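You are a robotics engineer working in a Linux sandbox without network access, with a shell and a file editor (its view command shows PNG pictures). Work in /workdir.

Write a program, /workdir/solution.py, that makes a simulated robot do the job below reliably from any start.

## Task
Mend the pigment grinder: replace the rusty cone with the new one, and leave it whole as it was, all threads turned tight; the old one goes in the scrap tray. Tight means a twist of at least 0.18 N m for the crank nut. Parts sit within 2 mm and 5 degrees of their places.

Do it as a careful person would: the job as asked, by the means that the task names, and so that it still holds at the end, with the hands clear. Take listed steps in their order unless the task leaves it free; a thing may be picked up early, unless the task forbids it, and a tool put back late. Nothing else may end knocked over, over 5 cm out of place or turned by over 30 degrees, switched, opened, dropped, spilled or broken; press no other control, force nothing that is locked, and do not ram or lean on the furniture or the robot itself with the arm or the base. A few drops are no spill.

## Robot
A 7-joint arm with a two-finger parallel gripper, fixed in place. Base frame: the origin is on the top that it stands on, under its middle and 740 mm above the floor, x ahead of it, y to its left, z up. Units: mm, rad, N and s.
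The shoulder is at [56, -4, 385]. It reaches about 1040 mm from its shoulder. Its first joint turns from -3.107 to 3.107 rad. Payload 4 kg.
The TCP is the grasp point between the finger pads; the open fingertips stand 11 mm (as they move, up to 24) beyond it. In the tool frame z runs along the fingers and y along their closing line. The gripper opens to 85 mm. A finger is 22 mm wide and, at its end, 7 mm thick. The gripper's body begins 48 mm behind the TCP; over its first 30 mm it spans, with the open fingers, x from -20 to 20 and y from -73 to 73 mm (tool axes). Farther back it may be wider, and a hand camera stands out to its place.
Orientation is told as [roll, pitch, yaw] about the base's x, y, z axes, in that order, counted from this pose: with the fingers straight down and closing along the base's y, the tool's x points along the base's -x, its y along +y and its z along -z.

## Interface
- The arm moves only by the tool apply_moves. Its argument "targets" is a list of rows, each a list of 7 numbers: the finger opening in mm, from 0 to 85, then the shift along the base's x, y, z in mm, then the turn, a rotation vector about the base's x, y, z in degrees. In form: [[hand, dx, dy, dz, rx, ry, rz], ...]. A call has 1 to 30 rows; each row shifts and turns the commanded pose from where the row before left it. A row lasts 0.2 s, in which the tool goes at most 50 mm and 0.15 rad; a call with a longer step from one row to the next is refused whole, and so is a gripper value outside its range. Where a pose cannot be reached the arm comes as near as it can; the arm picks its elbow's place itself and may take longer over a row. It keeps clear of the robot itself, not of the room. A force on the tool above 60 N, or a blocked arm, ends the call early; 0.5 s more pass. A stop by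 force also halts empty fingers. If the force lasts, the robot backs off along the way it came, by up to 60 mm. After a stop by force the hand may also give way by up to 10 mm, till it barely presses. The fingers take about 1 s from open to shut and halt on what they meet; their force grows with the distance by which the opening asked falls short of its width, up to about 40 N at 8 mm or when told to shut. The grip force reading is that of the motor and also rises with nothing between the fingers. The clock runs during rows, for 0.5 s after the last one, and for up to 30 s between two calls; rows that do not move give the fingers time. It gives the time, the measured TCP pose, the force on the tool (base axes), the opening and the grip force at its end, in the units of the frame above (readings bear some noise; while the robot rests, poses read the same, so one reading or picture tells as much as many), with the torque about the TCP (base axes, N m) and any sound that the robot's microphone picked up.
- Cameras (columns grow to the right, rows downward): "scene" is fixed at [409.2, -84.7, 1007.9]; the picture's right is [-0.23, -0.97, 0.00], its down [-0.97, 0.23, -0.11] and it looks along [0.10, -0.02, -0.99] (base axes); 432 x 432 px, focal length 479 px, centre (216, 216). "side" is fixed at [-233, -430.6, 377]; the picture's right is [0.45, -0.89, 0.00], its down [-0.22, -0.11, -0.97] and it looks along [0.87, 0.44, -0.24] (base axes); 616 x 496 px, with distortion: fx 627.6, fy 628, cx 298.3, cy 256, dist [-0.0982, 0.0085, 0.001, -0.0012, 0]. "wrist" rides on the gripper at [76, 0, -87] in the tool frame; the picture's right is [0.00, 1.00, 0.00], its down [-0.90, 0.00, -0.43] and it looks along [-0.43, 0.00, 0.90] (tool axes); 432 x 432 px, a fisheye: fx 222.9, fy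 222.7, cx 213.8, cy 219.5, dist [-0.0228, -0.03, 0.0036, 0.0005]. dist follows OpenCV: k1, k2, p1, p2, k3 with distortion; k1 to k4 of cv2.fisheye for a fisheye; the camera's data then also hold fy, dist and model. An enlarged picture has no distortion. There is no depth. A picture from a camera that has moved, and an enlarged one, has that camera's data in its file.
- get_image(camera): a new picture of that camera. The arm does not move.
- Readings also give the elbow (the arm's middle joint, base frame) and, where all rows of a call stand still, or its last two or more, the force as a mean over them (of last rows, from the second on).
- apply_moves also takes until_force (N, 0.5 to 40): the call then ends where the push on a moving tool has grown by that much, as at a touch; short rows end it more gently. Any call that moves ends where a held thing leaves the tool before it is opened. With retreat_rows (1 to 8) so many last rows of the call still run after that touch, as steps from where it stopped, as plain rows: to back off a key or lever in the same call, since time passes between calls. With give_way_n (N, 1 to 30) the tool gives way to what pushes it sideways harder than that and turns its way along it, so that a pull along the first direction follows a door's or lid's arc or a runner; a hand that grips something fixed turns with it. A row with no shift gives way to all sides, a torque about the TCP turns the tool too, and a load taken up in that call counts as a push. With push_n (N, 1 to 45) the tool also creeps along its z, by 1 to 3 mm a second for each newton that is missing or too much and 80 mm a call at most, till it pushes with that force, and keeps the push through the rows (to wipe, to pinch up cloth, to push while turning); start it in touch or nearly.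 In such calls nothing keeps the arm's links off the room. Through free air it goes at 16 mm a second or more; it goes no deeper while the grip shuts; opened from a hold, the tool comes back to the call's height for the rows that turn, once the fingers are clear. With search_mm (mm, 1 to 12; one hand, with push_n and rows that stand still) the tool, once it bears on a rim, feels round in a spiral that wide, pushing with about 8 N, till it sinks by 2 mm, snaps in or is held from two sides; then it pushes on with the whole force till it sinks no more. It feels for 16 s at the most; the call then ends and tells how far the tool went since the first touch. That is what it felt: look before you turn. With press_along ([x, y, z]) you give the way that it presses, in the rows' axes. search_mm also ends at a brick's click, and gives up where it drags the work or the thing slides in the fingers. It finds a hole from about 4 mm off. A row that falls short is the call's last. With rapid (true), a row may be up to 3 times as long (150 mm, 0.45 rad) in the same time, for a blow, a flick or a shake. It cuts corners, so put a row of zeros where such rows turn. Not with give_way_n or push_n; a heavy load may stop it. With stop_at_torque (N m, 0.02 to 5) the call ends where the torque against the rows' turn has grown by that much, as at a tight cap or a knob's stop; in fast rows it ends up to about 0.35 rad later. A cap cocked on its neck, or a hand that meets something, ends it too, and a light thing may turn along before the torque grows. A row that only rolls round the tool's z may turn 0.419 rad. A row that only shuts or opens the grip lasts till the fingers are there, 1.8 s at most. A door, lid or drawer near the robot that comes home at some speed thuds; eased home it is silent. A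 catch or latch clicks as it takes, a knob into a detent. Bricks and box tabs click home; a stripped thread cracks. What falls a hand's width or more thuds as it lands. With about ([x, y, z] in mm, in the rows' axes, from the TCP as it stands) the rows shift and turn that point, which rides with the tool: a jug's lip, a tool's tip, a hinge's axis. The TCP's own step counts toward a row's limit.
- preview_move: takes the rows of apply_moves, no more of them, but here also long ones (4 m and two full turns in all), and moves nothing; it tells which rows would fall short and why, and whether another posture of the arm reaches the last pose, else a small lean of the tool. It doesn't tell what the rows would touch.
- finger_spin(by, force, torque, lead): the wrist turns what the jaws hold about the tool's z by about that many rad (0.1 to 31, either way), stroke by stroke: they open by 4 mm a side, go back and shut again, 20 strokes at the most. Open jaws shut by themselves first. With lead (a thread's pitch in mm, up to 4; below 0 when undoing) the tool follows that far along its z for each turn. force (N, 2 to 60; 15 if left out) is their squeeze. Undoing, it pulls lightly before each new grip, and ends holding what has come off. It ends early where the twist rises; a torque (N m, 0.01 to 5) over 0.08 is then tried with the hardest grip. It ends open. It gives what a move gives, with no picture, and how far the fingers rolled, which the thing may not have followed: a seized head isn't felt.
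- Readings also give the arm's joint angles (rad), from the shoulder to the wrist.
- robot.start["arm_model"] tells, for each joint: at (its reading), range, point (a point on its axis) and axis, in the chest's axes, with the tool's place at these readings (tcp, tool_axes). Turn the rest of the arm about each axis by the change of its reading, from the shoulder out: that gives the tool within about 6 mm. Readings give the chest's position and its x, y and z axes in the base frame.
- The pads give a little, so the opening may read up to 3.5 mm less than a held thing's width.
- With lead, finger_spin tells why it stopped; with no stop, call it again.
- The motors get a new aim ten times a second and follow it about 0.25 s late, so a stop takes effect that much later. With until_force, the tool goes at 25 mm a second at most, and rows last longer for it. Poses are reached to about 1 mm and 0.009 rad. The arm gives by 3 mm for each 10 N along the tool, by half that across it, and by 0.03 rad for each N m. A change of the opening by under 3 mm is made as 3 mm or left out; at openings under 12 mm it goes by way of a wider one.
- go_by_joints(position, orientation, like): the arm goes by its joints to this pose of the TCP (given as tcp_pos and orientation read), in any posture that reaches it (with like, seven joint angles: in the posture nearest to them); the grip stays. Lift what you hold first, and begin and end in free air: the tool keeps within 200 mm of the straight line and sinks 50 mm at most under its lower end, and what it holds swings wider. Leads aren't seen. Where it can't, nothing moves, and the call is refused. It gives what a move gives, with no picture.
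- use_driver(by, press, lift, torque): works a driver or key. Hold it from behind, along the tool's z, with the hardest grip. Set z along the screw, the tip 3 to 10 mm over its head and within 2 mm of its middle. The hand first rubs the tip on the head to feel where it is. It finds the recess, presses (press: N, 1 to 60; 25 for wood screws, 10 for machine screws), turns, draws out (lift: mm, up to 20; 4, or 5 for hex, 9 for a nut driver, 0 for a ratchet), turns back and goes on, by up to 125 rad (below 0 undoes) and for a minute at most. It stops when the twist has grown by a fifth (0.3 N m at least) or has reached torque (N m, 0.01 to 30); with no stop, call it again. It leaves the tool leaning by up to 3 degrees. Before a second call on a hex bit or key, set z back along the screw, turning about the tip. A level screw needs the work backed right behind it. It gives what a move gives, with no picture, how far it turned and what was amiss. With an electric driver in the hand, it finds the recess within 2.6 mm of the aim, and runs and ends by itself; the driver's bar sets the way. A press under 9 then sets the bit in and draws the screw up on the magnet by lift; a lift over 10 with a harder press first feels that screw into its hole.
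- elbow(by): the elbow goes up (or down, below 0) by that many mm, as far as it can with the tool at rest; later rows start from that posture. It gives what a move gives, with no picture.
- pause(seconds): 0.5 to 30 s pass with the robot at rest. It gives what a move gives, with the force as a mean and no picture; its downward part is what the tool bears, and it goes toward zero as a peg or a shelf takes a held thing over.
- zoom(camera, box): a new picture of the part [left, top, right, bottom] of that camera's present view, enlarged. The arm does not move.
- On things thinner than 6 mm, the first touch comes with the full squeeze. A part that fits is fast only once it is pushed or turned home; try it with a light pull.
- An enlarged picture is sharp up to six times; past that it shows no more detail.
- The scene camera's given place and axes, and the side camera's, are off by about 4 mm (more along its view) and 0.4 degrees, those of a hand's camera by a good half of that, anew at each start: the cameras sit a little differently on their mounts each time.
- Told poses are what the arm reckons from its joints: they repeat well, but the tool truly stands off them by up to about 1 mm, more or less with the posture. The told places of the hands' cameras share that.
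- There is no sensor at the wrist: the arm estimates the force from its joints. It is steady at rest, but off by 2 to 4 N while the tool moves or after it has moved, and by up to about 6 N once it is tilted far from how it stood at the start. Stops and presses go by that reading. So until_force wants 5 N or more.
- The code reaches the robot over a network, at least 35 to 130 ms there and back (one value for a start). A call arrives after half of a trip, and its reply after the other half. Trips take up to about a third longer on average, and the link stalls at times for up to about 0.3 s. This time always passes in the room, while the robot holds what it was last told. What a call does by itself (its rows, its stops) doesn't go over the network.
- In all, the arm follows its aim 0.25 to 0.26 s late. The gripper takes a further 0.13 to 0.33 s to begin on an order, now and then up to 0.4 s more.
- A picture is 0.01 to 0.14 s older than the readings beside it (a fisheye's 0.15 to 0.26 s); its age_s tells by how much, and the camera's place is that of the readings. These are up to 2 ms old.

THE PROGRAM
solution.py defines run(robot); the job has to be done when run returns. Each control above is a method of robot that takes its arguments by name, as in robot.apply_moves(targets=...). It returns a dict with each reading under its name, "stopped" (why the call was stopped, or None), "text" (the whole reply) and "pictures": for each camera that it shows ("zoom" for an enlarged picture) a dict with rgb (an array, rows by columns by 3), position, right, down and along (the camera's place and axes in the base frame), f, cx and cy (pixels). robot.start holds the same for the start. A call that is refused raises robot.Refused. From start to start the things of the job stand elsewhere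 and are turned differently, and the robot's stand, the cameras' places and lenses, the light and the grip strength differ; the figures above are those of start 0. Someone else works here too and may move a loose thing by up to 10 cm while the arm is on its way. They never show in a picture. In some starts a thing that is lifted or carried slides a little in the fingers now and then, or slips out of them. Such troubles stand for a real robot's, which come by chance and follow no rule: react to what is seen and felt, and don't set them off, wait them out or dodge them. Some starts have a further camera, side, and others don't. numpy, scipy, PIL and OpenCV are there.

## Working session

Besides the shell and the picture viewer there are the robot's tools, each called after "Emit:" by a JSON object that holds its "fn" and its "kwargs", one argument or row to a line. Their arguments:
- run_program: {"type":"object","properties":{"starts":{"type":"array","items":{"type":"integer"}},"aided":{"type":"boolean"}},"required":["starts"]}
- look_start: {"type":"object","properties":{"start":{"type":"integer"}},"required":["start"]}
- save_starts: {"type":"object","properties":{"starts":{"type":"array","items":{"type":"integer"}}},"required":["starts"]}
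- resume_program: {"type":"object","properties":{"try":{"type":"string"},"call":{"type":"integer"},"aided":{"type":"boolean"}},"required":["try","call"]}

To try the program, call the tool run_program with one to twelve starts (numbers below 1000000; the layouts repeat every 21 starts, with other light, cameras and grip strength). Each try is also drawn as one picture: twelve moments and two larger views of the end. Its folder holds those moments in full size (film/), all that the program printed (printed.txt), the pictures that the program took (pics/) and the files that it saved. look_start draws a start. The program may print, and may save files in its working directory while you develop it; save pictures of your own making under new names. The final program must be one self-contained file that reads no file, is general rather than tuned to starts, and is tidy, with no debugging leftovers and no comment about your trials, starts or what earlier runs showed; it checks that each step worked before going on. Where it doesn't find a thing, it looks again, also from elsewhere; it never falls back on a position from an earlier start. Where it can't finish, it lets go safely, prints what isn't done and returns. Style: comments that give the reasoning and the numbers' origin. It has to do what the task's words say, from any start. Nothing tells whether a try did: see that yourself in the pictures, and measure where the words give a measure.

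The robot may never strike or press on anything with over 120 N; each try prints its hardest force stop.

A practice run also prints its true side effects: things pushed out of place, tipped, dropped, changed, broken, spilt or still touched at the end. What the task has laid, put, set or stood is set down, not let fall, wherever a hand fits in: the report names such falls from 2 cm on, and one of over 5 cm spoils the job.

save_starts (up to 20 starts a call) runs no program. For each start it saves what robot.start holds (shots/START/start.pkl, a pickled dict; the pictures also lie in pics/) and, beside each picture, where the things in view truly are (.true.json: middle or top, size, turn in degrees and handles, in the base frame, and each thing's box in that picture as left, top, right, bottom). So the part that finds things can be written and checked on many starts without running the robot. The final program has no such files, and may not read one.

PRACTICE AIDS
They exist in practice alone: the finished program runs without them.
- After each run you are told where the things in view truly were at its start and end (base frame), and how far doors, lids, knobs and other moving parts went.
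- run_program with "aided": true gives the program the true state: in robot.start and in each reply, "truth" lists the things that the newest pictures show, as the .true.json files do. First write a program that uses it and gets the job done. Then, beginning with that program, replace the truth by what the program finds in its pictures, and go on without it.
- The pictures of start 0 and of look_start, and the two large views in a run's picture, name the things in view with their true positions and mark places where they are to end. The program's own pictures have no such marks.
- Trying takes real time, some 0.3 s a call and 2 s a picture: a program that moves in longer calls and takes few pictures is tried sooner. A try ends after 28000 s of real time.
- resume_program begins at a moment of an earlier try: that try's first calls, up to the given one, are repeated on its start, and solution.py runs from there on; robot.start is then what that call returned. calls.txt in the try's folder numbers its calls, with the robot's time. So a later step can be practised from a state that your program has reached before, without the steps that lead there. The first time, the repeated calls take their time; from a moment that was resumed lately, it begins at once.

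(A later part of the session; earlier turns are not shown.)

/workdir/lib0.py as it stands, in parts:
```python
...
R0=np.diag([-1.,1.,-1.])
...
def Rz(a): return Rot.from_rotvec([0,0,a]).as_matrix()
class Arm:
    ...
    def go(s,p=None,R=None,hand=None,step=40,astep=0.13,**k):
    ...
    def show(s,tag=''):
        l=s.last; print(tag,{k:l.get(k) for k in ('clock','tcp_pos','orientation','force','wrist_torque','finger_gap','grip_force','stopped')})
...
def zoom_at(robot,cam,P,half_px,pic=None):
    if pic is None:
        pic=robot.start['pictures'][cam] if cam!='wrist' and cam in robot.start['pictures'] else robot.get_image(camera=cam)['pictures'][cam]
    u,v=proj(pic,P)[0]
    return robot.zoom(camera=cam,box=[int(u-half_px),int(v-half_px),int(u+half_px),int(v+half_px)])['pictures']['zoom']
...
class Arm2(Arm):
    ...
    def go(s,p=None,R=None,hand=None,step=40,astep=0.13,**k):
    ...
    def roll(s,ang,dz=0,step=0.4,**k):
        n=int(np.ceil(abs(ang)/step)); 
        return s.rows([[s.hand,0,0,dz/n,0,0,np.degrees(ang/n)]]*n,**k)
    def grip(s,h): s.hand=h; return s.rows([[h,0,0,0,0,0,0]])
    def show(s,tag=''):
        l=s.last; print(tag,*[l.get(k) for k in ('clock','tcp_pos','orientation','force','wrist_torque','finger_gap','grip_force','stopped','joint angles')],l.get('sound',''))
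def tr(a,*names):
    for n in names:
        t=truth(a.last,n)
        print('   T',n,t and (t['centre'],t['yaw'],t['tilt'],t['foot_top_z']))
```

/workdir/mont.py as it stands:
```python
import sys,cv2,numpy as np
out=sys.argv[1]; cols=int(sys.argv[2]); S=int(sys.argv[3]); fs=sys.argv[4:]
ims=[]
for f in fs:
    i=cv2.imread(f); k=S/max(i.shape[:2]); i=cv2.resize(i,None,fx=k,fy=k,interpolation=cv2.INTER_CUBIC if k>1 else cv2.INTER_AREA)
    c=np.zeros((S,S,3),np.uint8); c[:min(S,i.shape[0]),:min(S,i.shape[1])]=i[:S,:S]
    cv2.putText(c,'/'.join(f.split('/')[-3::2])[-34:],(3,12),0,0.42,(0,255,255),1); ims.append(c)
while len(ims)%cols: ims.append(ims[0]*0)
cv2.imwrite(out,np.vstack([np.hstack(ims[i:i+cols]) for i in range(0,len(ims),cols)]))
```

```bash
cd /workdir; d=$(ls -d runs/* | tail -1); cat $d/printed.txt; python3 mont.py pics/a.png 4 450 $d/pics/*zoom.png
```

```text
 123.7 [434.6, -19.8, 152.7] [-0.003, -0.002, 0.738] [0.5, 0.4, -0.3] [0.16, 0.16, 0.11] 41.1 0.1 None [-0.766, 0.934, -1.133, 2.058, 1.108, 0.953, 2.883] 
back 128.4 [435.1, -19.2, 153.2] [0.0, -0.002, 1.424] [-0.5, 1.3, 1.5] [0.01, 0.02, 0.18] 41.1 0.1 None [0.627, 0.78, 1.019, 2.105, -0.956, 0.826, -0.721] 
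grip 130.5 [434.7, -19.7, 153.0] [0.0, -0.002, 1.426] [-0.4, 1.5, 1.6] [-0.03, 0.04, 0.06] 27.5 33.8 None [0.625, 0.78, 1.018, 2.105, -0.955, 0.824, -0.719] 
roll 135.1 [434.5, -19.8, 154.4] [-0.003, 0.0, 0.749] [-1.7, 2.8, -0.4] [0.16, 0.3, 0.12] 27.5 35.2 None [-0.841, 1.206, -1.454, 2.054, 1.297, 1.306, 2.735] 
   T crank nut ([435.0, -20.0, 133.0], -40.0, 0, [125.0, 142.0])
   T pigment grinder ([435.0, -20.0, 65.0], -11.0, 0, [0.0, 129.0])
pull 136.0 [434.5, -19.8, 154.4] [-0.005, 0.0, 0.749] [-0.2, 2.7, -5.4] [0.19, 0.25, 0.09] 27.5 34.3 None [-0.841, 1.206, -1.454, 2.054, 1.297, 1.306, 2.735] 
   T crank nut ([435.0, -20.0, 133.0], -40.0, 0, [125.0, 142.0])
   T pigment grinder ([435.0, -20.0, 65.0], -11.0, 0, [0.0, 129.0])
back 143.1 [435.9, -19.7, 154.8] [-0.007, -0.004, 1.419] [-1.2, 2.0, 0.8] [-0.25, -0.16, 0.18] 37.7 0.0 None [0.538, 0.702, 0.864, 2.105, -0.846, 0.721, -0.831] 
grip 144.9 [434.8, -19.8, 154.5] [-0.003, -0.003, 1.422] [-2.3, 2.2, 1.9] [-0.14, 0.16, 0.22] 27.9 28.7 None [0.536, 0.702, 0.862, 2.105, -0.841, 0.723, -0.831] 
roll 149.6 [434.8, -19.7, 155.9] [-0.003, 0.0, 0.745] [-1.3, 2.4, -0.9] [0.24, 0.32, 0.14] 27.9 28.3 None [-0.841, 1.201, -1.452, 2.053, 1.29, 1.304, 2.737] 
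   T crank nut ([435.0, -20.0, 134.0], -80.0, 0, [126.0, 143.0])
   T pigment grinder ([435.0, -20.0, 65.0], -11.0, 0, [0.0, 129.0])
pull 150.5 [434.8, -19.7, 155.9] [-0.003, 0.0, 0.745] [-0.1, 2.6, -6.0] [0.23, 0.24, 0.14] 27.9 28.7 None [-0.841, 1.201, -1.452, 2.053, 1.29, 1.304, 2.737] 
   T crank nut ([435.0, -20.0, 134.0], -80.0, 0, [126.0, 143.0])
   T pigment grinder ([435.0, -20.0, 65.0], -11.0, 0, [0.0, 129.0])
back 157.3 [435.2, -19.6, 156.2] [0.0, 0.0, 1.415] [1.8, -0.2, 1.7] [0.11, 0.4, 0.22] 38.1 0.0 None [0.562, 0.716, 0.902, 2.1, -0.857, 0.75, -0.824] 
grip 159.3 [434.8, -19.5, 156.0] [0.002, 0.0, 1.428] [1.0, 0.1, 1.6] [0.09, 0.27, 0.13] 27.2 30.6 None [0.559, 0.716, 0.897, 2.1, -0.853, 0.749, -0.815] 
roll 163.9 [435.0, -19.8, 157.3] [-0.001, -0.002, 0.747] [-3.0, 2.4, -0.8] [0.19, -0.05, 0.16] 27.2 30.1 None [-0.845, 1.215, -1.471, 2.051, 1.295, 1.325, 2.733] 
   T crank nut ([435.0, -20.0, 136.0], -122.0, 0, [127.0, 144.0])
   T pigment grinder ([435.0, -20.0, 65.0], -11.0, 0, [0.0, 129.0])
pull 164.8 [435.0, -19.7, 157.3] [-0.002, 0.0, 0.743] [-1.2, 1.3, -5.2] [0.19, -0.1, 0.19] 27.2 30.3 None [-0.843, 1.211, -1.468, 2.051, 1.295, 1.321, 2.73] 
   T crank nut ([435.0, -20.0, 136.0], -122.0, 0, [127.0, 144.0])
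   T pigment grinder ([435.0, -20.0, 65.0], -11.0, 0, [0.0, 129.0])
back 171.9 [435.0, -19.8, 157.9] [0.0, -0.004, 1.419] [-1.0, 0.2, 1.5] [0.18, -0.08, 0.14] 38.4 0.0 None [0.604, 0.747, 0.983, 2.1, -0.911, 0.805, -0.764] 
grip 173.8 [434.7, -20.2, 157.7] [0.004, -0.003, 1.421] [-0.5, 0.7, 0.8] [0.09, 0.0, 0.12] 27.5 31.3 None [0.602, 0.749, 0.983, 2.1, -0.908, 0.806, -0.764] 
roll 178.5 [435.0, -20.4, 159.4] [0.0, -0.002, 0.747] [-2.7, 2.8, -0.7] [0.09, 0.44, 0.21] 27.5 30.9 None [-0.848, 1.232, -1.496, 2.047, 1.299, 1.351, 2.731] 
   T crank nut ([436.0, -20.0, 137.0], -160.0, 0, [129.0, 146.0])
   T pigment grinder ([435.0, -20.0, 65.0], -11.0, 0, [0.0, 129.0])
pull 179.4 [435.6, -20.0, 160.9] [-0.003, 0.002, 0.742] [0.8, 1.3, -1.5] [-0.02, 0.15, 0.18] 27.5 30.4 None [-0.845, 1.223, -1.492, 2.046, 1.295, 1.351, 2.726] 
   T crank nut ([436.0, -20.0, 139.0], -160.0, 1, [130.0, 148.0])
   T pigment grinder ([435.0, -20.0, 65.0], -11.0, 0, [0.0, 129.0])
```

```bash
cd /workdir; tail -3 runs/004_start0/calls.txt; cat > ex4.py <<'E'
def run(robot):
    a=Arm2(robot); a.hand=20
    g=np.array([435.,-20,0])
    side=robot.get_image(camera='side')['pictures']['side']
    scene=robot.get_image(camera='scene')['pictures']['scene']
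    def wz(P,h=45): return zoom_at(robot,'wrist',P,h)
    def inhand(dz=20): 
        wz(a.p+[0,0,-dz],70); zoom_at(robot,'side',a.p+[0,0,-dz],42,side)
    a.go([435,-20,200],Rz(a.yaw)@R0); a.show()
    inhand()
    zoom_at(robot,'side',g+[0,0,120],42,side)
    a.roll(-2.2); a.show()
    a.go([330,-120,200]); a.go([330,-120,40]); a.go([330,-120,20],step=5,until_force=6); a.show('down'); tr(a,'crank nut')
    a.grip(45); a.go([330,-120,200]); tr(a,'crank nut')
    yc=np.radians(-10)
    a.go([435,-20,200],Rz(yc+np.pi)@R0); a.show()
    a.go([435+50,-20-9,170]); wz(g+[0,0,122],40)
    zoom_at(robot,'scene',g+[0,0,120],36,scene)
    a.go([435,-20,170]);a.go([435,-20,131]); a.grip(10); a.show('crank'); tr(a,'grinder crank')
    a.go([435,-20,160],step=10); a.show('lift'); tr(a,'grinder crank')
    a.go([435,-20,210]); inhand()
    zoom_at(robot,'side',g+[0,0,115],42,side)
    a.go([540,-120,210]); a.go([540,-120,40]); a.go([540,-120,15],step=5,until_force=6); a.show('down'); tr(a,'grinder crank')
    a.grip(45); a.go([540,-120,200]); tr(a,'grinder crank')
    zoom_at(robot,'scene',[560,-120,10],36,scene); zoom_at(robot,'side',[560,-120,10],42,side)
    a.go([435+50,-20-9,170]); wz(g+[0,0,122],40)
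    a.go([435,-20,170]);a.go([435,-20,119]); a.grip(10); a.show('cover'); tr(a,'hopper cover')
    a.go([435,-20,175],step=10); a.show('lift'); tr(a,'hopper cover')
    a.go([435,-20,230]); inhand()
    zoom_at(robot,'side',g+[0,0,100],42,side)
    a.go([620,-40,230]); a.go([620,-40,50]); a.go([620,-40,25],step=5,until_force=6); a.show('down'); tr(a,'hopper cover')
    a.grip(45); a.go([620,-40,200]); tr(a,'hopper cover')
    zoom_at(robot,'scene',g+[0,0,80],36,scene)
    a.go([435+50,-20-9,170],hand=85); wz(g+[0,0,90],60)
    a.go([435,-20,170]);a.go([435,-20,96]); a.grip(40); a.show('hopper'); tr(a,'grinder hopper')
    a.go([435,-20,190],step=10); a.show('lift'); tr(a,'grinder hopper')
    a.go([435,-20,240]); inhand()
    zoom_at(robot,'side',g+[0,0,90],42,side)
    a.go([320,10,240]); a.go([320,10,65]); a.go([320,10,35],step=5,until_force=6); a.show('down'); tr(a,'grinder hopper')
    a.grip(85); a.go([320,10,200]); tr(a,'grinder hopper')
    zoom_at(robot,'scene',g+[0,0,80],36,scene)
    a.go([435+50,-20-9,170],hand=85); wz(g+[0,0,80],60)
    print(a.last['truth'])
E
cat lib0.py ex4.py > solution.py
```

```text
68 178.5 s apply_moves
69 179.4 s apply_moves
70 179.6 s zoom
```

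View /workdir/runs/004_start0/film.png

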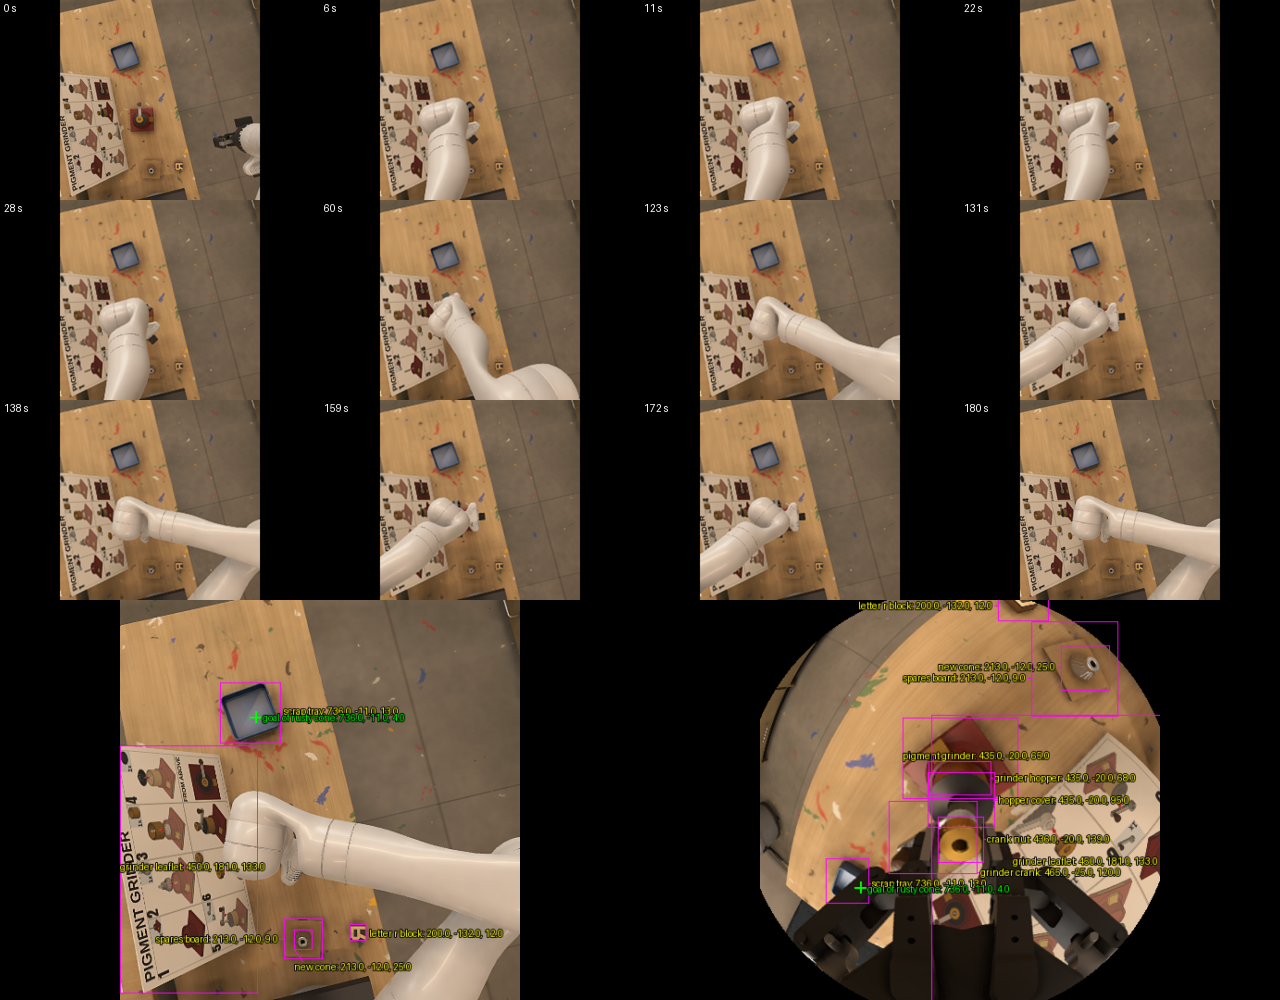

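Emit:
{"fn": "resume_program", "kwargs": {
  "try": "004_start0",
  "call": 70,
  "aided": true
}}

```text
start 0: the program ran to its end; ended at 249 s after 73 calls; force stops 0; side effects: none; picture: runs/005_start0/film.png
truly, at the start (base frame, mm): pigment grinder middle [435.0, -20.0, 65.0], turned -11.0 degrees; new cone middle [213.0, -12.0, 25.0], turned -17.0 degrees; grinder hopper middle [435.0, -20.0, 68.0], turned -11.0 degrees; hopper cover middle [435.0, -20.0, 95.0], turned -11.0 degrees; grinder crank middle [464.0, -25.0, 121.0], turned -11.0 degrees; crank nut middle [435.0, -20.0, 128.0], turned -11.0 degrees; scrap top [736.0, -11.0, 4.0], turned 7.0 degrees; letter r block middle [200.0, -132.0, 12.0], turned -14.0 degrees
truly, at the end (base frame, mm): pigment grinder middle [435.0, -20.0, 65.0], turned -11.0 degrees; new cone middle [213.0, -12.0, 25.0], turned -17.0 degrees; grinder hopper middle [321.0, 9.0, 22.0], turned -11.0 degrees; hopper cover middle [621.0, -40.0, 11.0], turned -11.0 degrees; grinder crank middle [569.0, -125.0, 15.0], turned -10.0 degrees; crank nut middle [330.0, -121.0, 9.0], turned 74.0 degrees; rusty cone middle [435.0, -20.0, 63.0], turned -11.0 degrees; scrap top [736.0, -11.0, 4.0], turned 7.0 degrees; grinder leaflet middle [450.0, 181.0, 133.0], turned -1.0 degrees; scrap tray middle [736.0, -11.0, 13.0], turned 7.0 degrees; spares board middle [213.0, -12.0, 9.0], turned -17.0 degrees; letter r block middle [200.0, -132.0, 12.0], turned -14.0 degrees
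0])
hopper 234.8 [434.3, -20.4, 96.2] [0.001, -0.001, 2.964] [-0.3, 1.4, 2.6] [0.22, -0.08, 0.13] 56.1 39.5 None [0.112, 0.719, 0.234, 2.11, -0.445, 0.361, 0.309] 
   T grinder hopper ([435.0, -20.0, 68.0], -11.0, 0, [46.0, 90.0])
lift 237.4 [434.3, -20.7, 189.5] [0.001, -0.001, 2.964] [0.5, 0.7, -3.7] [0.03, 0.2, 0.13] 56.1 39.9 None [0.248, 0.503, 0.412, 2.061, -0.323, 0.642, 0.202] 
   T grinder hopper ([435.0, -21.0, 162.0], -11.0, 0, [140.0, 184.0])
down 243.5 [320.1, 9.5, 50.0] [0.002, -0.002, 2.964] [1.5, 1.4, -1.5] [-0.04, 0.23, 0.13] 56.1 39.2 stopped in row 5: the force on the tool changed by as much as was asked; the commanded pose now lies on the row's line, as far along as the tool got [-0.047, 0.833, -0.108, 2.468, -0.492, -0.173, 0.281] 
   T grinder hopper ([321.0, 9.0, 22.0], -11.0, 0, [0.0, 44.0])
   T grinder hopper ([321.0, 9.0, 22.0], -11.0, 0, [0.0, 44.0])
[{'name': 'pigment grinder', 'centre': [435.0, -20.0, 65.0], 'size': [104.0, 104.0, 129.0], 'yaw': -11.0, 'tilt': 0, 'foot_top_z': [0.0, 129.0]}, {'name': 'new cone', 'centre': [213.0, -12.0, 25.0], 'size': [40.0, 40.0, 34.0], 'yaw': -17.0, 'tilt': 0, 'foot_top_z': [8.0, 42.0]}, {'name': 'grinder hopper', 'centre': [321.0, 9.0, 22.0], 'size': [56.0, 56.0, 44.0], 'yaw': -11.0, 'tilt': 0, 'foot_top_z': [0.0, 44.0]}, {'name': 'hopper cover', 'centre': [621.0, -40.0, 11.0], 'size': [56.0, 56.0, 22.0], 'yaw': -11.0, 'tilt': 0, 'foot_top_z': [0.0, 22.0]}, {'name': 'grinder crank', 'centre': [569.0, -125.0, 15.0], 'size': [81.0, 23.0, 30.0], 'yaw': -10.0, 'tilt': 0, 'foot_top_z': [0.0, 30.0]}, {'name': 'crank nut', 'centre': [330.0, -121.0, 9.0], 'size': [28.0, 28.0, 17.0], 'yaw': 74.0, 'tilt': 0, 'foot_top_z': [0.0, 17.0]}, {'name': 'rusty cone', 'centre': [435.0, -20.0, 63.0], 'size': [40.0, 40.0, 34.0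], 'yaw': -11.0, 'tilt': 0, 'foot_top_z': [46.0, 80.0]}, {'name': 'scrap', 'top': [736.0, -11.0, 4.0], 'size': [104.0, 104.0], 'yaw': 7.0}, {'name': 'grinder leaflet', 'centre': [450.0, 181.0, 133.0], 'size': [420.0, 193.0, 265.0], 'yaw': -1.0, 'tilt': 0, 'foot_top_z': [0.0, 265.0]}, {'name': 'scrap tray', 'centre': [736.0, -11.0, 13.0], 'size': [110.0, 110.0, 26.0], 'yaw': 7.0, 'tilt': 0, 'foot_top_z': [0.0, 26.0]}, {'name': 'spares board', 'centre': [213.0, -12.0, 9.0], 'size': [80.0, 80.0, 17.0], 'yaw': -17.0, 'tilt': 0, 'foot_top_z': [0.0, 17.0]}, {'name': 'letter r block', 'centre': [200.0, -132.0, 12.0], 'size': [30.0, 34.0, 23.0], 'yaw': -14.0, 'tilt': 0, 'foot_top_z': [0.0, 23.0]}]
```

```bash
cd /workdir; d=$(ls -d runs/* | tail -1); cat $d/printed.txt | head -30 | cut -c1-200;  ls $d/pics/*zoom.png | wc -l; python3 mont.py pics/a.png 4 480 $(ls $d/pics/*zoom.png | head -12); python3 mont.py pics/b.png 4 480 $(ls $d/pics/*zoom.png | tail -n +13)
```

```text
 180.7 [434.6, -20.2, 199.9] [0.002, -0.005, 0.742] [0.7, 0.8, 0.1] [-0.03, 0.08, -0.04] 27.5 31.3 None [-0.871, 1.157, -1.564, 2.014, 1.196, 1.386, 2.775] 
 183.5 [434.6, -20.4, 200.1] [0.002, -0.003, -1.457] [-1.1, 2.1, -1.3] [-0.18, -0.05, 0.18] 27.5 31.0 None [-0.077, 0.461, -0.03, 2.04, 0.026, 0.639, 1.712] 
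down 187.8 [329.4, -120.2, 30.5] [0.0, -0.002, -1.455] [0.5, -0.7, 2.9] [0.25, 0.01, 0.05] 27.5 31.4 stopped in row 4: the force on the tool changed by as much as was asked; the commanded pose now lie
   T crank nut ([330.0, -121.0, 9.0], 74.0, 0, [0.0, 17.0])
   T crank nut ([330.0, -121.0, 9.0], 74.0, 0, [0.0, 17.0])
 194.8 [435.4, -19.1, 199.8] [0.004, -0.003, 2.96] [0.4, 0.5, 1.6] [0.14, 0.12, 0.15] 44.9 0.2 None [0.255, 0.483, 0.417, 2.046, -0.3, 0.675, 0.173] 
crank 199.9 [434.9, -19.6, 131.0] [0.004, -0.002, 2.962] [2.1, 0.6, 0.8] [-0.05, 0.45, 0.11] 22.4 40.3 None [0.162, 0.634, 0.3, 2.1, -0.394, 0.464, 0.258] 
   T grinder crank ([465.0, -25.0, 120.0], -10.0, 3, [103.0, 137.0])
lift 201.1 [435.0, -19.4, 159.9] [0.002, -0.002, 2.962] [-0.6, 0.3, -1.6] [0.14, -0.13, 0.01] 22.4 39.6 None [0.199, 0.565, 0.346, 2.084, -0.351, 0.55, 0.222] 
   T grinder crank ([464.0, -25.0, 149.0], -10.0, 3, [131.0, 166.0])
down 207.6 [539.9, -119.6, 24.4] [0.002, 0.0, 2.962] [1.6, -1.1, 2.2] [0.26, 0.33, 0.16] 22.4 39.4 stopped in row 5: the force on the tool changed by as much as was asked; the commanded pose now lies 
   T grinder crank ([569.0, -125.0, 15.0], -10.0, 0, [0.0, 30.0])
   T grinder crank ([569.0, -125.0, 15.0], -10.0, 0, [0.0, 30.0])
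cover 216.3 [434.9, -20.2, 118.8] [0.002, -0.002, 2.964] [-0.2, 1.8, 1.9] [0.08, -0.07, 0.15] 22.4 39.8 None [0.15, 0.663, 0.286, 2.105, -0.424, 0.429, 0.288] 
   T hopper cover ([435.0, -20.0, 95.0], -11.0, 0, [84.0, 106.0])
lift 218.1 [435.1, -20.3, 174.5] [0.004, -0.002, 2.964] [-0.9, 1.9, 1.0] [-0.18, -0.09, 0.05] 22.4 39.5 None [0.22, 0.534, 0.377, 2.072, -0.337, 0.595, 0.213] 
   T hopper cover ([435.0, -20.0, 151.0], -11.0, 0, [140.0, 162.0])
down 224.7 [620.6, -39.7, 34.8] [0.002, -0.001, 2.962] [-0.5, 1.3, 1.5] [-0.08, -0.01, 0.15] 22.4 39.5 stopped in row 5: the force on the tool changed by as much as was asked; the commanded pose now l
   T hopper cover ([621.0, -40.0, 11.0], -11.0, 0, [0.0, 22.0])
   T hopper cover ([621.0, -40.0, 11.0], -11.0, 0, [0.0, 22.0])
hopper 234.8 [434.3, -20.4, 96.2] [0.001, -0.001, 2.964] [-0.3, 1.4, 2.6] [0.22, -0.08, 0.13] 56.1 39.5 None [0.112, 0.719, 0.234, 2.11, -0.445, 0.361, 0.309] 
   T grinder hopper ([435.0, -20.0, 68.0], -11.0, 0, [46.0, 90.0])
lift 237.4 [434.3, -20.7, 189.5] [0.001, -0.001, 2.964] [0.5, 0.7, -3.7] [0.03, 0.2, 0.13] 56.1 39.9 None [0.248, 0.503, 0.412, 2.061, -0.323, 0.642, 0.202] 
   T grinder hopper ([435.0, -21.0, 162.0], -11.0, 0, [140.0, 184.0])
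down 243.5 [320.1, 9.5, 50.0] [0.002, -0.002, 2.964] [1.5, 1.4, -1.5] [-0.04, 0.23, 0.13] 56.1 39.2 stopped in row 5: the force on the tool changed by as much as was asked; the commanded pose now lies
   T grinder hopper ([321.0, 9.0, 22.0], -11.0, 0, [0.0, 44.0])
   T grinder hopper ([321.0, 9.0, 22.0], -11.0, 0, [0.0, 44.0])
[{'name': 'pigment grinder', 'centre': [435.0, -20.0, 65.0], 'size': [104.0, 104.0, 129.0], 'yaw': -11.0, 'tilt': 0, 'foot_top_z': [0.0, 129.0]}, {'name': 'new cone', 'centre': [213.0, -12.0, 25.0], '
22
```

View /workdir/pics/a.png

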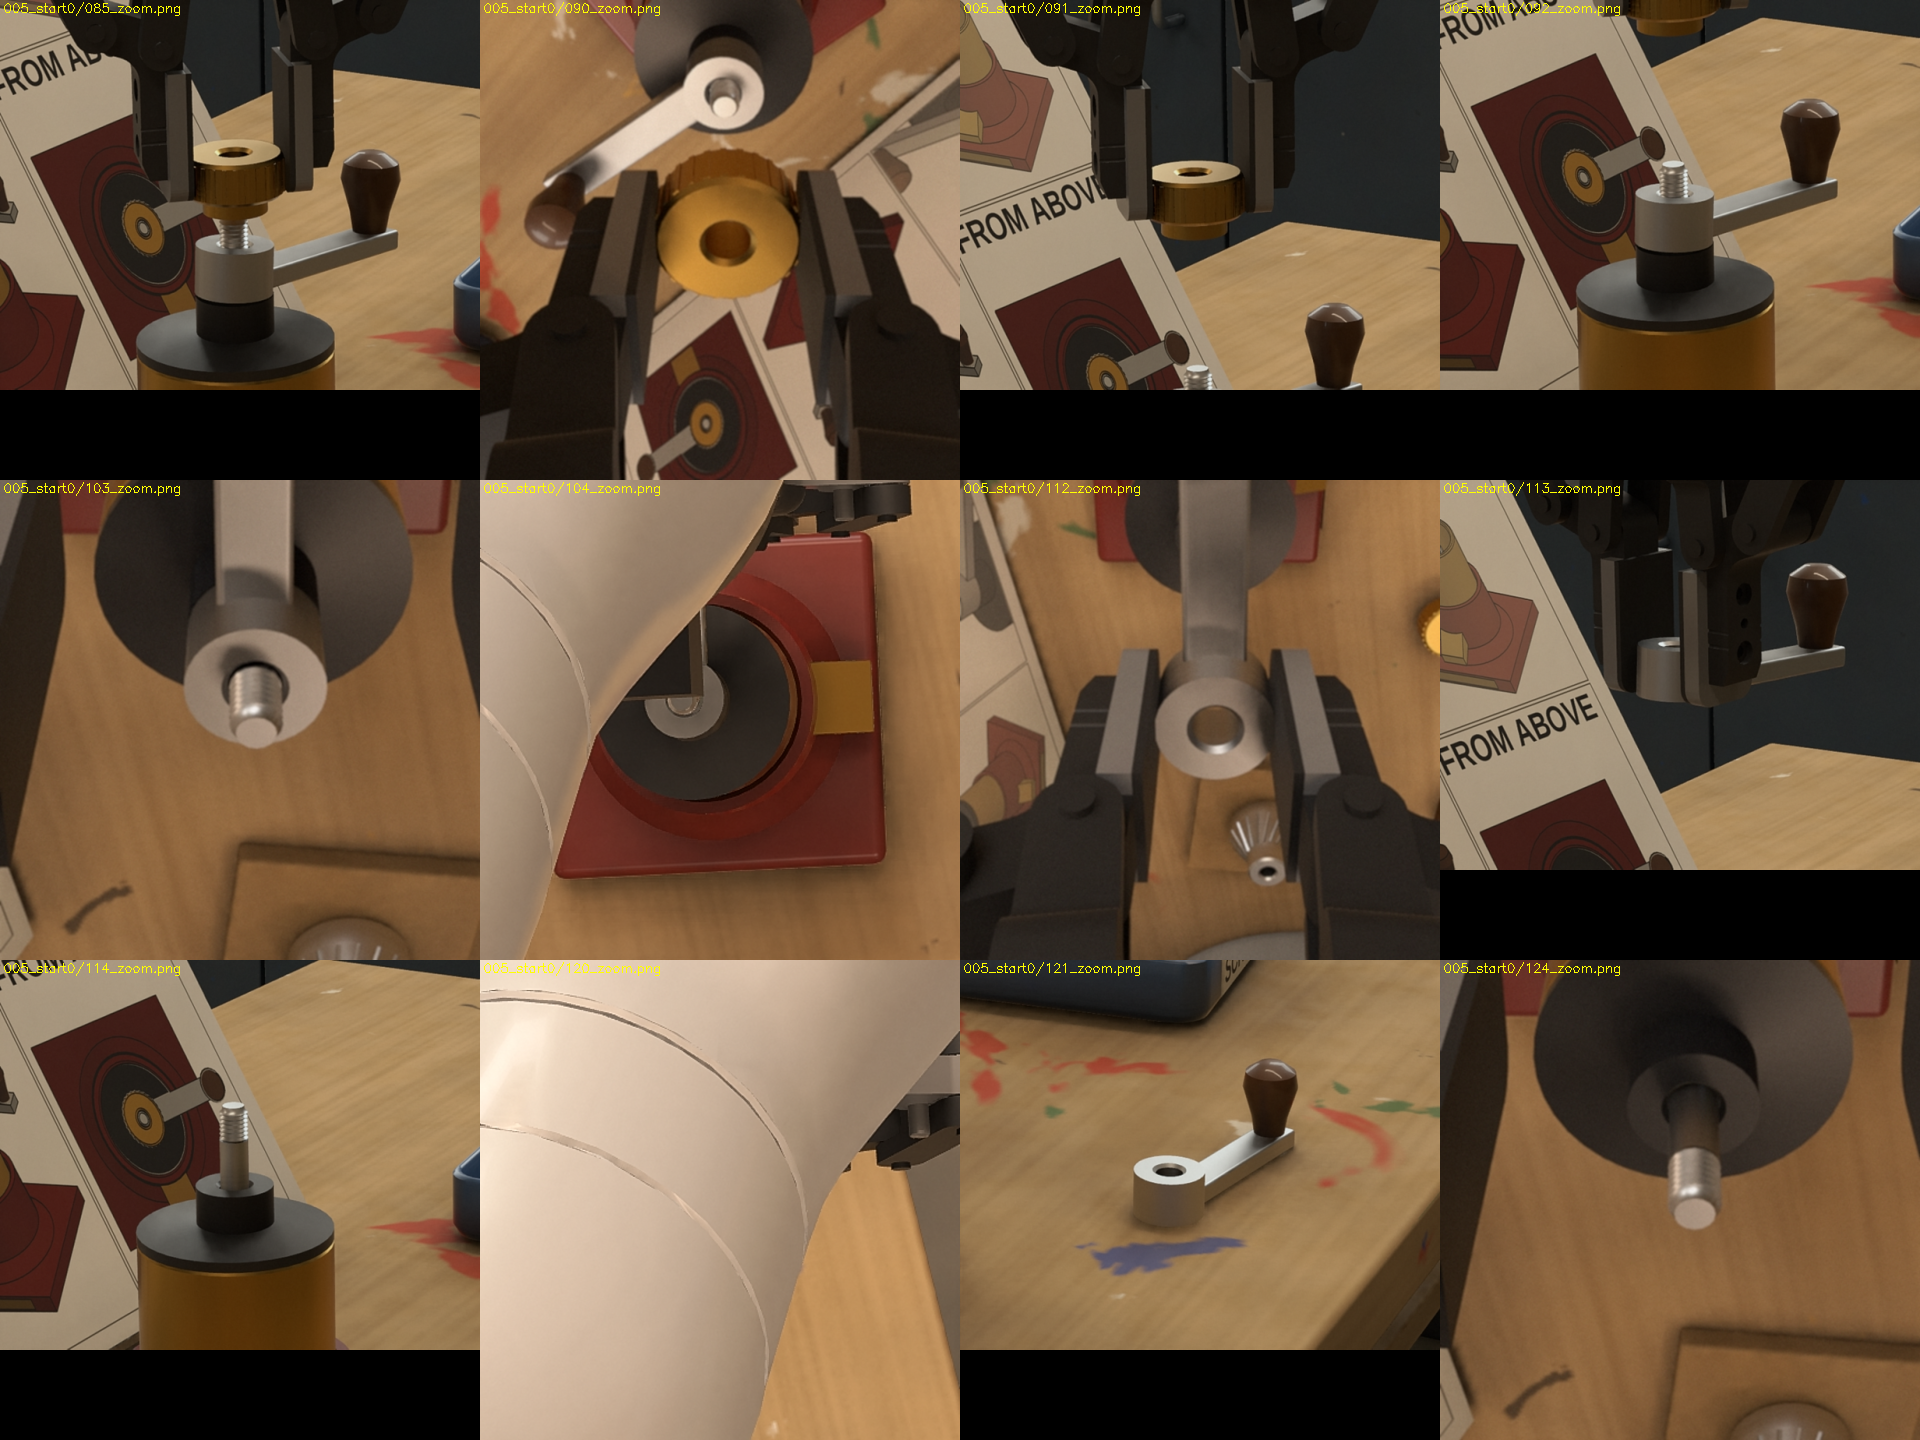

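View /workdir/pics/b.png

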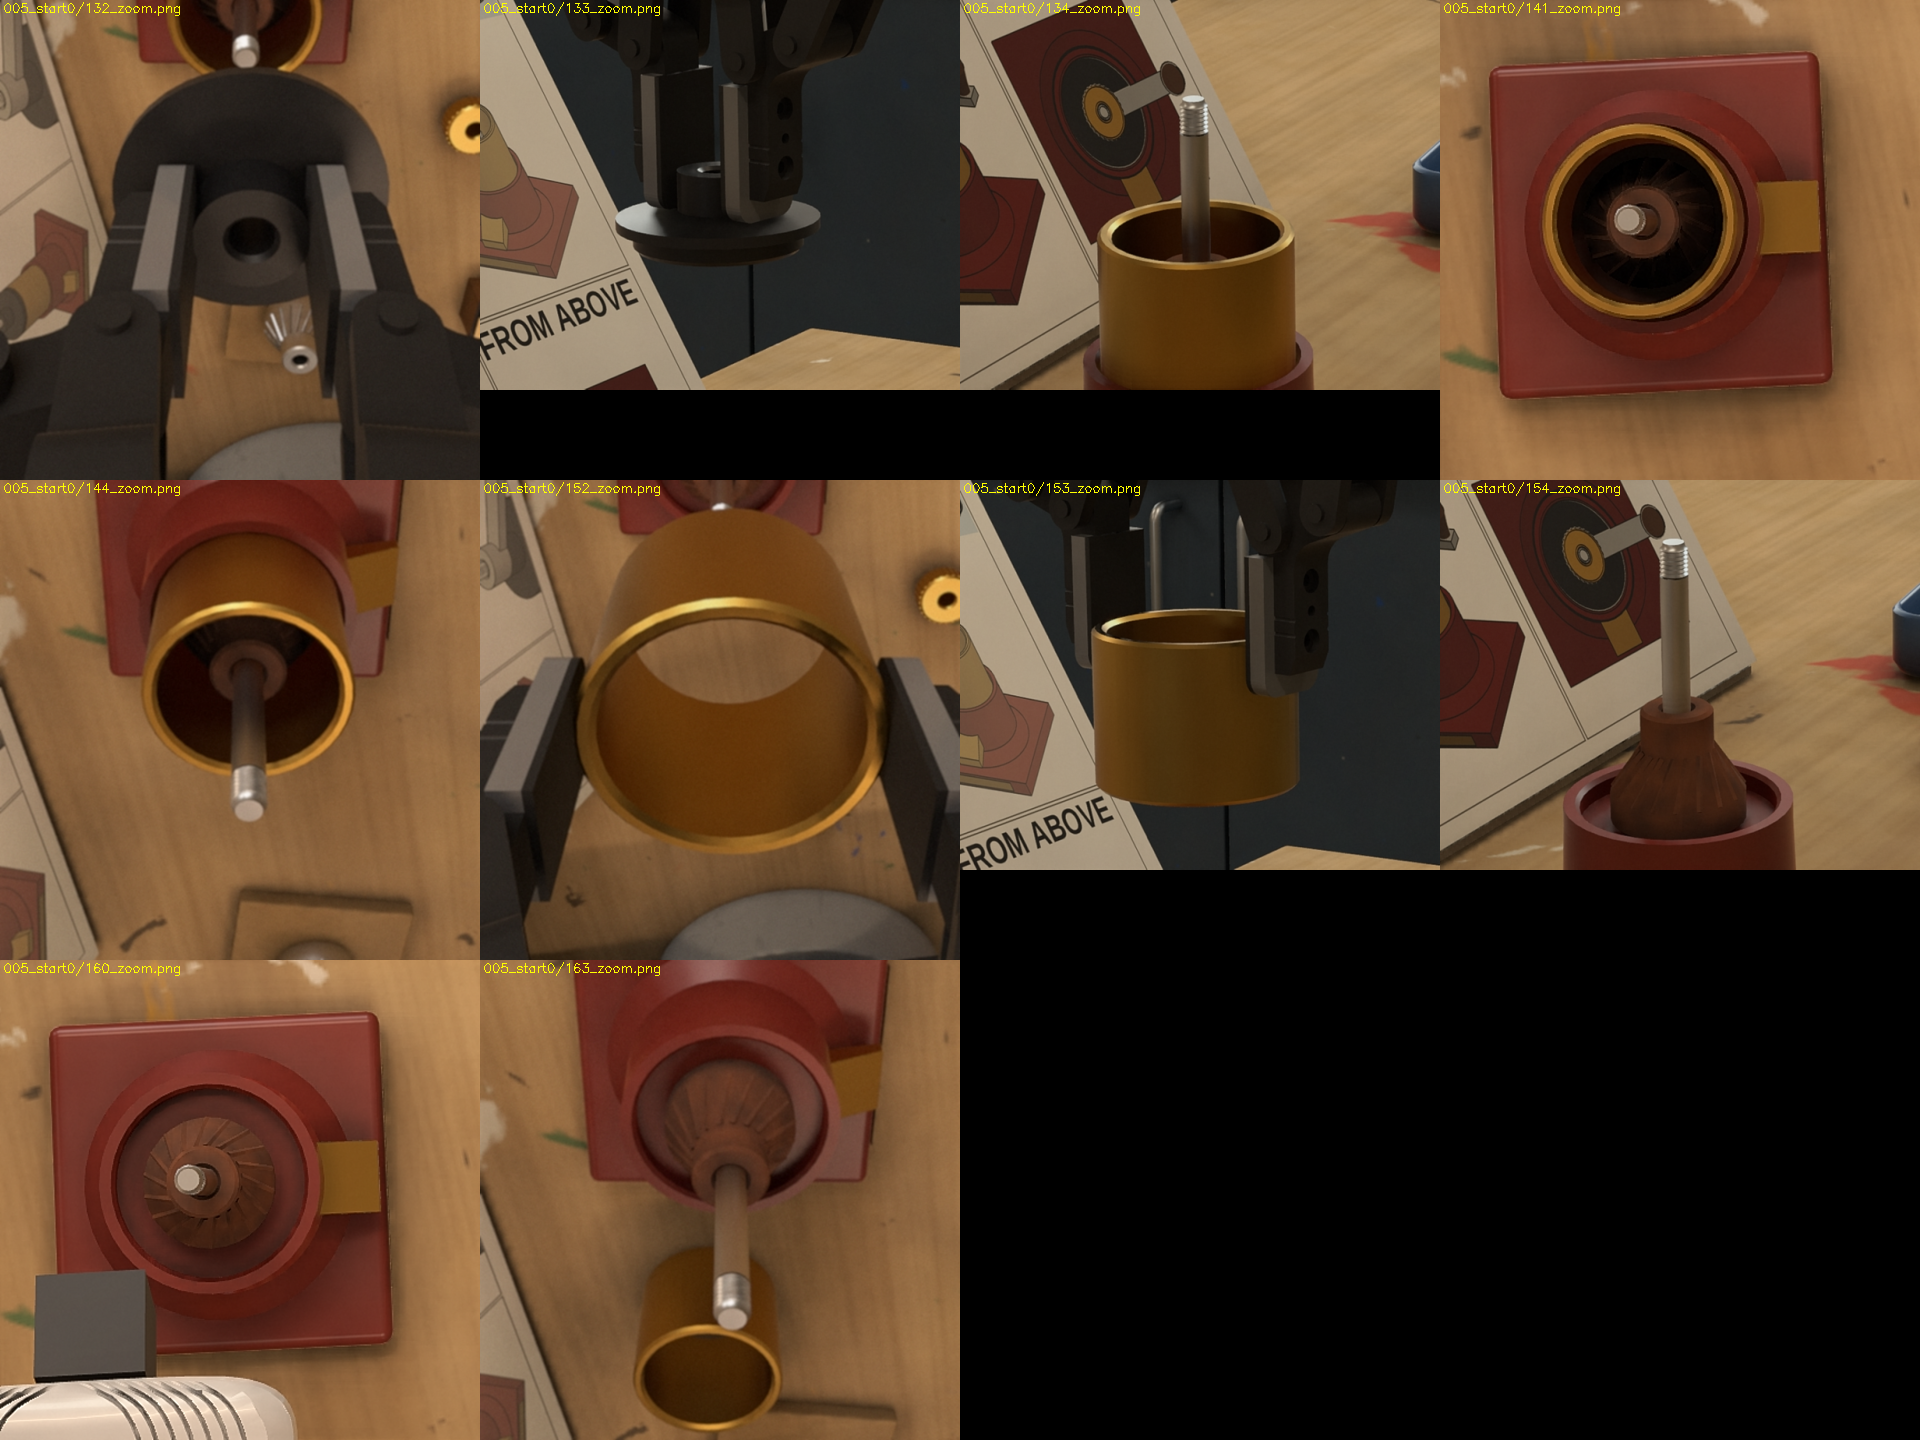

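```bash
cd /workdir; tail -1 runs/005_start0/calls.txt; cat > ex5.py <<'E'
def run(robot):
    a=Arm2(robot); a.hand=50
    g=np.array([435.,-20,0])
    side=robot.get_image(camera='side')['pictures']['side']
    def wz(P,h=45): return zoom_at(robot,'wrist',P,h)
    def inhand(dz=20): 
        wz(a.p+[0,0,-dz],60); zoom_at(robot,'side',a.p+[0,0,-dz],42,side)
    def down(z,f=6):
        a.go([*a.cp[:2],z],step=2.5,until_force=f); a.show('down')
    a.go([435,-20,170],Rz(np.radians(170))@R0);a.go([435,-20,93]); a.grip(10); a.show('rusty'); tr(a,'rusty cone')
    a.go([435,-20,200],step=15); a.show('lift'); tr(a,'rusty cone'); inhand()
    a.go([736,-11,200]); a.go([736,-11,65]); down(40); tr(a,'rusty cone'); a.grip(34); a.go([736,-11,120]);  tr(a,'rusty cone')
    wz([736,-11,20],80)
    a.go([736,-11,220]); a.go([240,-12,220]); a.go([213,-12,130],hand=45); wz([213,-12,30],40); a.show()
    a.go([213,-12,55]); a.grip(10); a.show('new'); tr(a,'new cone')
    a.go([213,-12,130],step=15); inhand(); a.go([213,-12,200]); a.go([435,-20,200]);  inhand(); tr(a,'new cone')
    for dx,dy in ((1,0),(1.5,0),(2,0),(2.5,0),(3,0),(0,1.5),(0,2),(0,3)):
        a.go([435+dx,-20+dy,183]); tr(a,'new cone'); down(165,8); tr(a,'new cone','pigment grinder'); a.go([435+dx,-20+dy,183],step=10)
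    a.go([435,-20,183]); down(165,8); a.go([435,-20,105],step=5,until_force=10); a.show(); down(85); tr(a,'new cone','pigment grinder')
    a.grip(45); a.go([435,-20,200]); tr(a,'new cone')
    a.go([321,9,200],hand=80); a.go([321,9,52]); a.grip(40); a.go([321,9,200]); a.go([435,-20,200]); a.go([435,-20,115]); 
    for dx,dy in ((1,0),(2,0),(3,0),(0,2)):
        a.go([435+dx,-20+dy,110]); tr(a,'grinder hopper'); down(92,8); tr(a,'grinder hopper','pigment grinder'); a.go([435+dx,-20+dy,110],step=10)
    a.go([435,-20,110]); down(92,8); a.grip(75); a.go([435,-20,200]); tr(a,'grinder hopper')
    a.go([621,-40,200],hand=45); a.go([621,-40,35]); a.grip(10); a.go([621,-40,190]); a.go([435,-20,190]); a.go([435,-20,170]); down(110,8); tr(a,'hopper cover'); a.grip(45); a.go([435,-20,200])
    a.go([540,-120,200]); a.go([540,-120,26]); a.grip(10); a.go([540,-120,190]); a.go([435,-20,190]); a.go([435,-20,162]); down(125,8); tr(a,'grinder crank'); a.grip(45); a.go([435,-20,200]); tr(a,'grinder crank')
    a.go([330,-121,200]); a.go([330,-121,30]); a.grip(10); a.go([330,-121,190]); a.go([435,-20,190]); a.roll(2.4); a.go([435,-20,165]); tr(a,'crank nut'); a.show()
E
cat lib0.py ex5.py > solution.py; sed -i 's/l.get(k) for k in (\x27clock\x27,\x27tcp_pos\x27,\x27orientation\x27,\x27force\x27,\x27wrist_torque\x27,\x27finger_gap\x27,\x27grip_force\x27,\x27stopped\x27,\x27joint angles\x27)\],l.get(\x27sound\x27,\x27\x27)/l.get(k) for k in ("clock","tcp_pos","orientation","force","wrist_torque","finger_gap","grip_force")],(l["stopped"] or "")[:50],[(k,v) for k,v in l.items() if "sound" in k or "hear" in k or "mic" in k]/' lib0.py; cat lib0.py ex5.py > solution.py; grep -n '"clock"' lib0.py
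```

```text
143 248.6 s zoom
77:        l=s.last; print(tag,*[l.get(k) for k in ("clock","tcp_pos","orientation","force","wrist_torque","finger_gap","grip_force")],(l["stopped"] or "")[:50],[(k,v) for k,v in l.items() if "sound" in k or "hear" in k or "mic" in k])
```

Emit:
{"fn": "resume_program", "kwargs": {
  "try": "005_start0",
  "call": 143,
  "aided": true
}}

```text
start 0: the program ran to its end; ended at 399 s after 108 calls; force stops 0; side effects: hm nut is still touched; picture: runs/006_start0/film.png
truly, at the start (base frame, mm): pigment grinder middle [435.0, -20.0, 65.0], turned -11.0 degrees; new cone middle [213.0, -12.0, 25.0], turned -17.0 degrees; grinder hopper middle [435.0, -20.0, 68.0], turned -11.0 degrees; hopper cover middle [435.0, -20.0, 95.0], turned -11.0 degrees; grinder crank middle [464.0, -25.0, 121.0], turned -11.0 degrees; crank nut middle [435.0, -20.0, 128.0], turned -11.0 degrees; scrap top [736.0, -11.0, 4.0], turned 7.0 degrees; letter r block middle [200.0, -132.0, 12.0], turned -14.0 degrees
truly, at the end (base frame, mm): pigment grinder middle [435.0, -20.0, 65.0], turned -11.0 degrees; new cone middle [213.0, -12.0, 25.0], turned -17.0 degrees; grinder hopper middle [435.0, -19.0, 68.0], turned -15.0 degrees; hopper cover middle [435.0, -20.0, 95.0], turned -11.0 degrees; grinder crank middle [465.0, -25.0, 120.0], turned -10.0 degrees; crank nut middle [436.0, -22.0, 143.0], turned -149.0 degrees; rusty cone middle [736.0, -11.0, 21.0], turned -11.0 degrees; scrap top [736.0, -11.0, 4.0], turned 7.0 degrees; grinder leaflet middle [450.0, 181.0, 133.0], turned -1.0 degrees; spares board middle [213.0, -12.0, 9.0], turned -17.0 degrees; letter r block middle [200.0, -132.0, 12.0], turned -14.0 degrees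; scrap tray middle [736.0, -11.0, 13.0], turned 7.0 degrees
13.0, -12.0, 25.0], -17.0, 0, [8.0, 42.0])
   T pigment grinder ([435.0, -20.0, 65.0], -11.0, 0, [0.0, 129.0])
   T new cone ([213.0, -12.0, 25.0], -17.0, 0, [8.0, 42.0])
   T grinder hopper ([437.0, -20.0, 79.0], -15.0, 0, [57.0, 101.0])
down 338.1 [435.4, -19.6, 99.2] [0.003, 0.004, 2.97] [0.5, 0.2, -0.4] [0.09, 0.18, 0.26] 55.8 39.2 stopped in row 8: the force on the tool changed by []
   T grinder hopper ([436.0, -20.0, 68.0], -15.0, 0, [46.0, 90.0])
   T pigment grinder ([435.0, -20.0, 65.0], -11.0, 0, [0.0, 129.0])
   T grinder hopper ([438.0, -20.0, 78.0], -15.0, 0, [56.0, 100.0])
down 341.6 [437.2, -20.0, 104.8] [0.003, 0.004, 2.97] [-0.2, 0.1, -0.9] [0.17, 0.03, 0.06] 55.8 40.1 stopped in row 5: the force on the tool changed by []
   T grinder hopper ([438.0, -20.0, 74.0], -15.0, 1, [51.0, 97.0])
   T pigment grinder ([435.0, -20.0, 65.0], -11.0, 0, [0.0, 129.0])
   T grinder hopper ([439.0, -21.0, 79.0], -15.0, 1, [57.0, 102.0])
down 344.8 [437.8, -20.1, 105.0] [0.003, 0.004, 2.97] [1.2, 1.8, -1.0] [-0.1, 0.22, 0.2] 55.8 39.5 stopped in row 4: the force on the tool changed by []
   T grinder hopper ([439.0, -20.0, 74.0], -15.0, 2, [51.0, 97.0])
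   T pigment grinder ([435.0, -20.0, 65.0], -11.0, 0, [0.0, 129.0])
   T grinder hopper ([437.0, -18.0, 79.0], -15.0, 2, [56.0, 102.0])
down 348.1 [435.6, -17.9, 105.0] [0.003, 0.004, 2.97] [0.1, 0.8, -1.2] [0.1, 0.15, 0.12] 55.8 39.7 stopped in row 5: the force on the tool changed by []
   T grinder hopper ([436.0, -18.0, 74.0], -15.0, 2, [51.0, 97.0])
   T pigment grinder ([435.0, -20.0, 65.0], -11.0, 0, [0.0, 129.0])
down 351.4 [434.6, -19.5, 103.3] [0.003, 0.004, 2.97] [-0.8, 0.1, -0.8] [0.15, -0.12, 0.13] 55.8 39.6 stopped in row 5: the force on the tool changed by []
   T grinder hopper ([435.0, -19.0, 68.0], -15.0, 0, [46.0, 90.0])
down 368.2 [435.5, -20.1, 118.8] [0.002, 0.004, 2.971] [1.1, 2.1, 3.1] [0.08, 0.16, 0.14] 22.4 39.3 stopped in row 23: the force on the tool changed b []
   T hopper cover ([435.0, -20.0, 95.0], -11.0, 0, [84.0, 106.0])
down 384.4 [434.7, -19.9, 132.2] [0.002, 0.004, 2.971] [1.1, 0.5, 2.5] [0.21, 0.22, 0.18] 22.4 39.7 stopped in row 15: the force on the tool changed b []
   T grinder crank ([464.0, -25.0, 121.0], -10.0, 0, [106.0, 136.0])
   T grinder crank ([465.0, -25.0, 120.0], -10.0, 3, [102.0, 137.0])
   T crank nut ([436.0, -22.0, 143.0], -149.0, 0, [134.0, 151.0])
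 398.9 [434.7, -20.9, 164.3] [0.002, 0.007, -0.916] [0.4, 1.3, 1.3] [-0.01, 0.17, 0.21] 27.5 39.4  []
```

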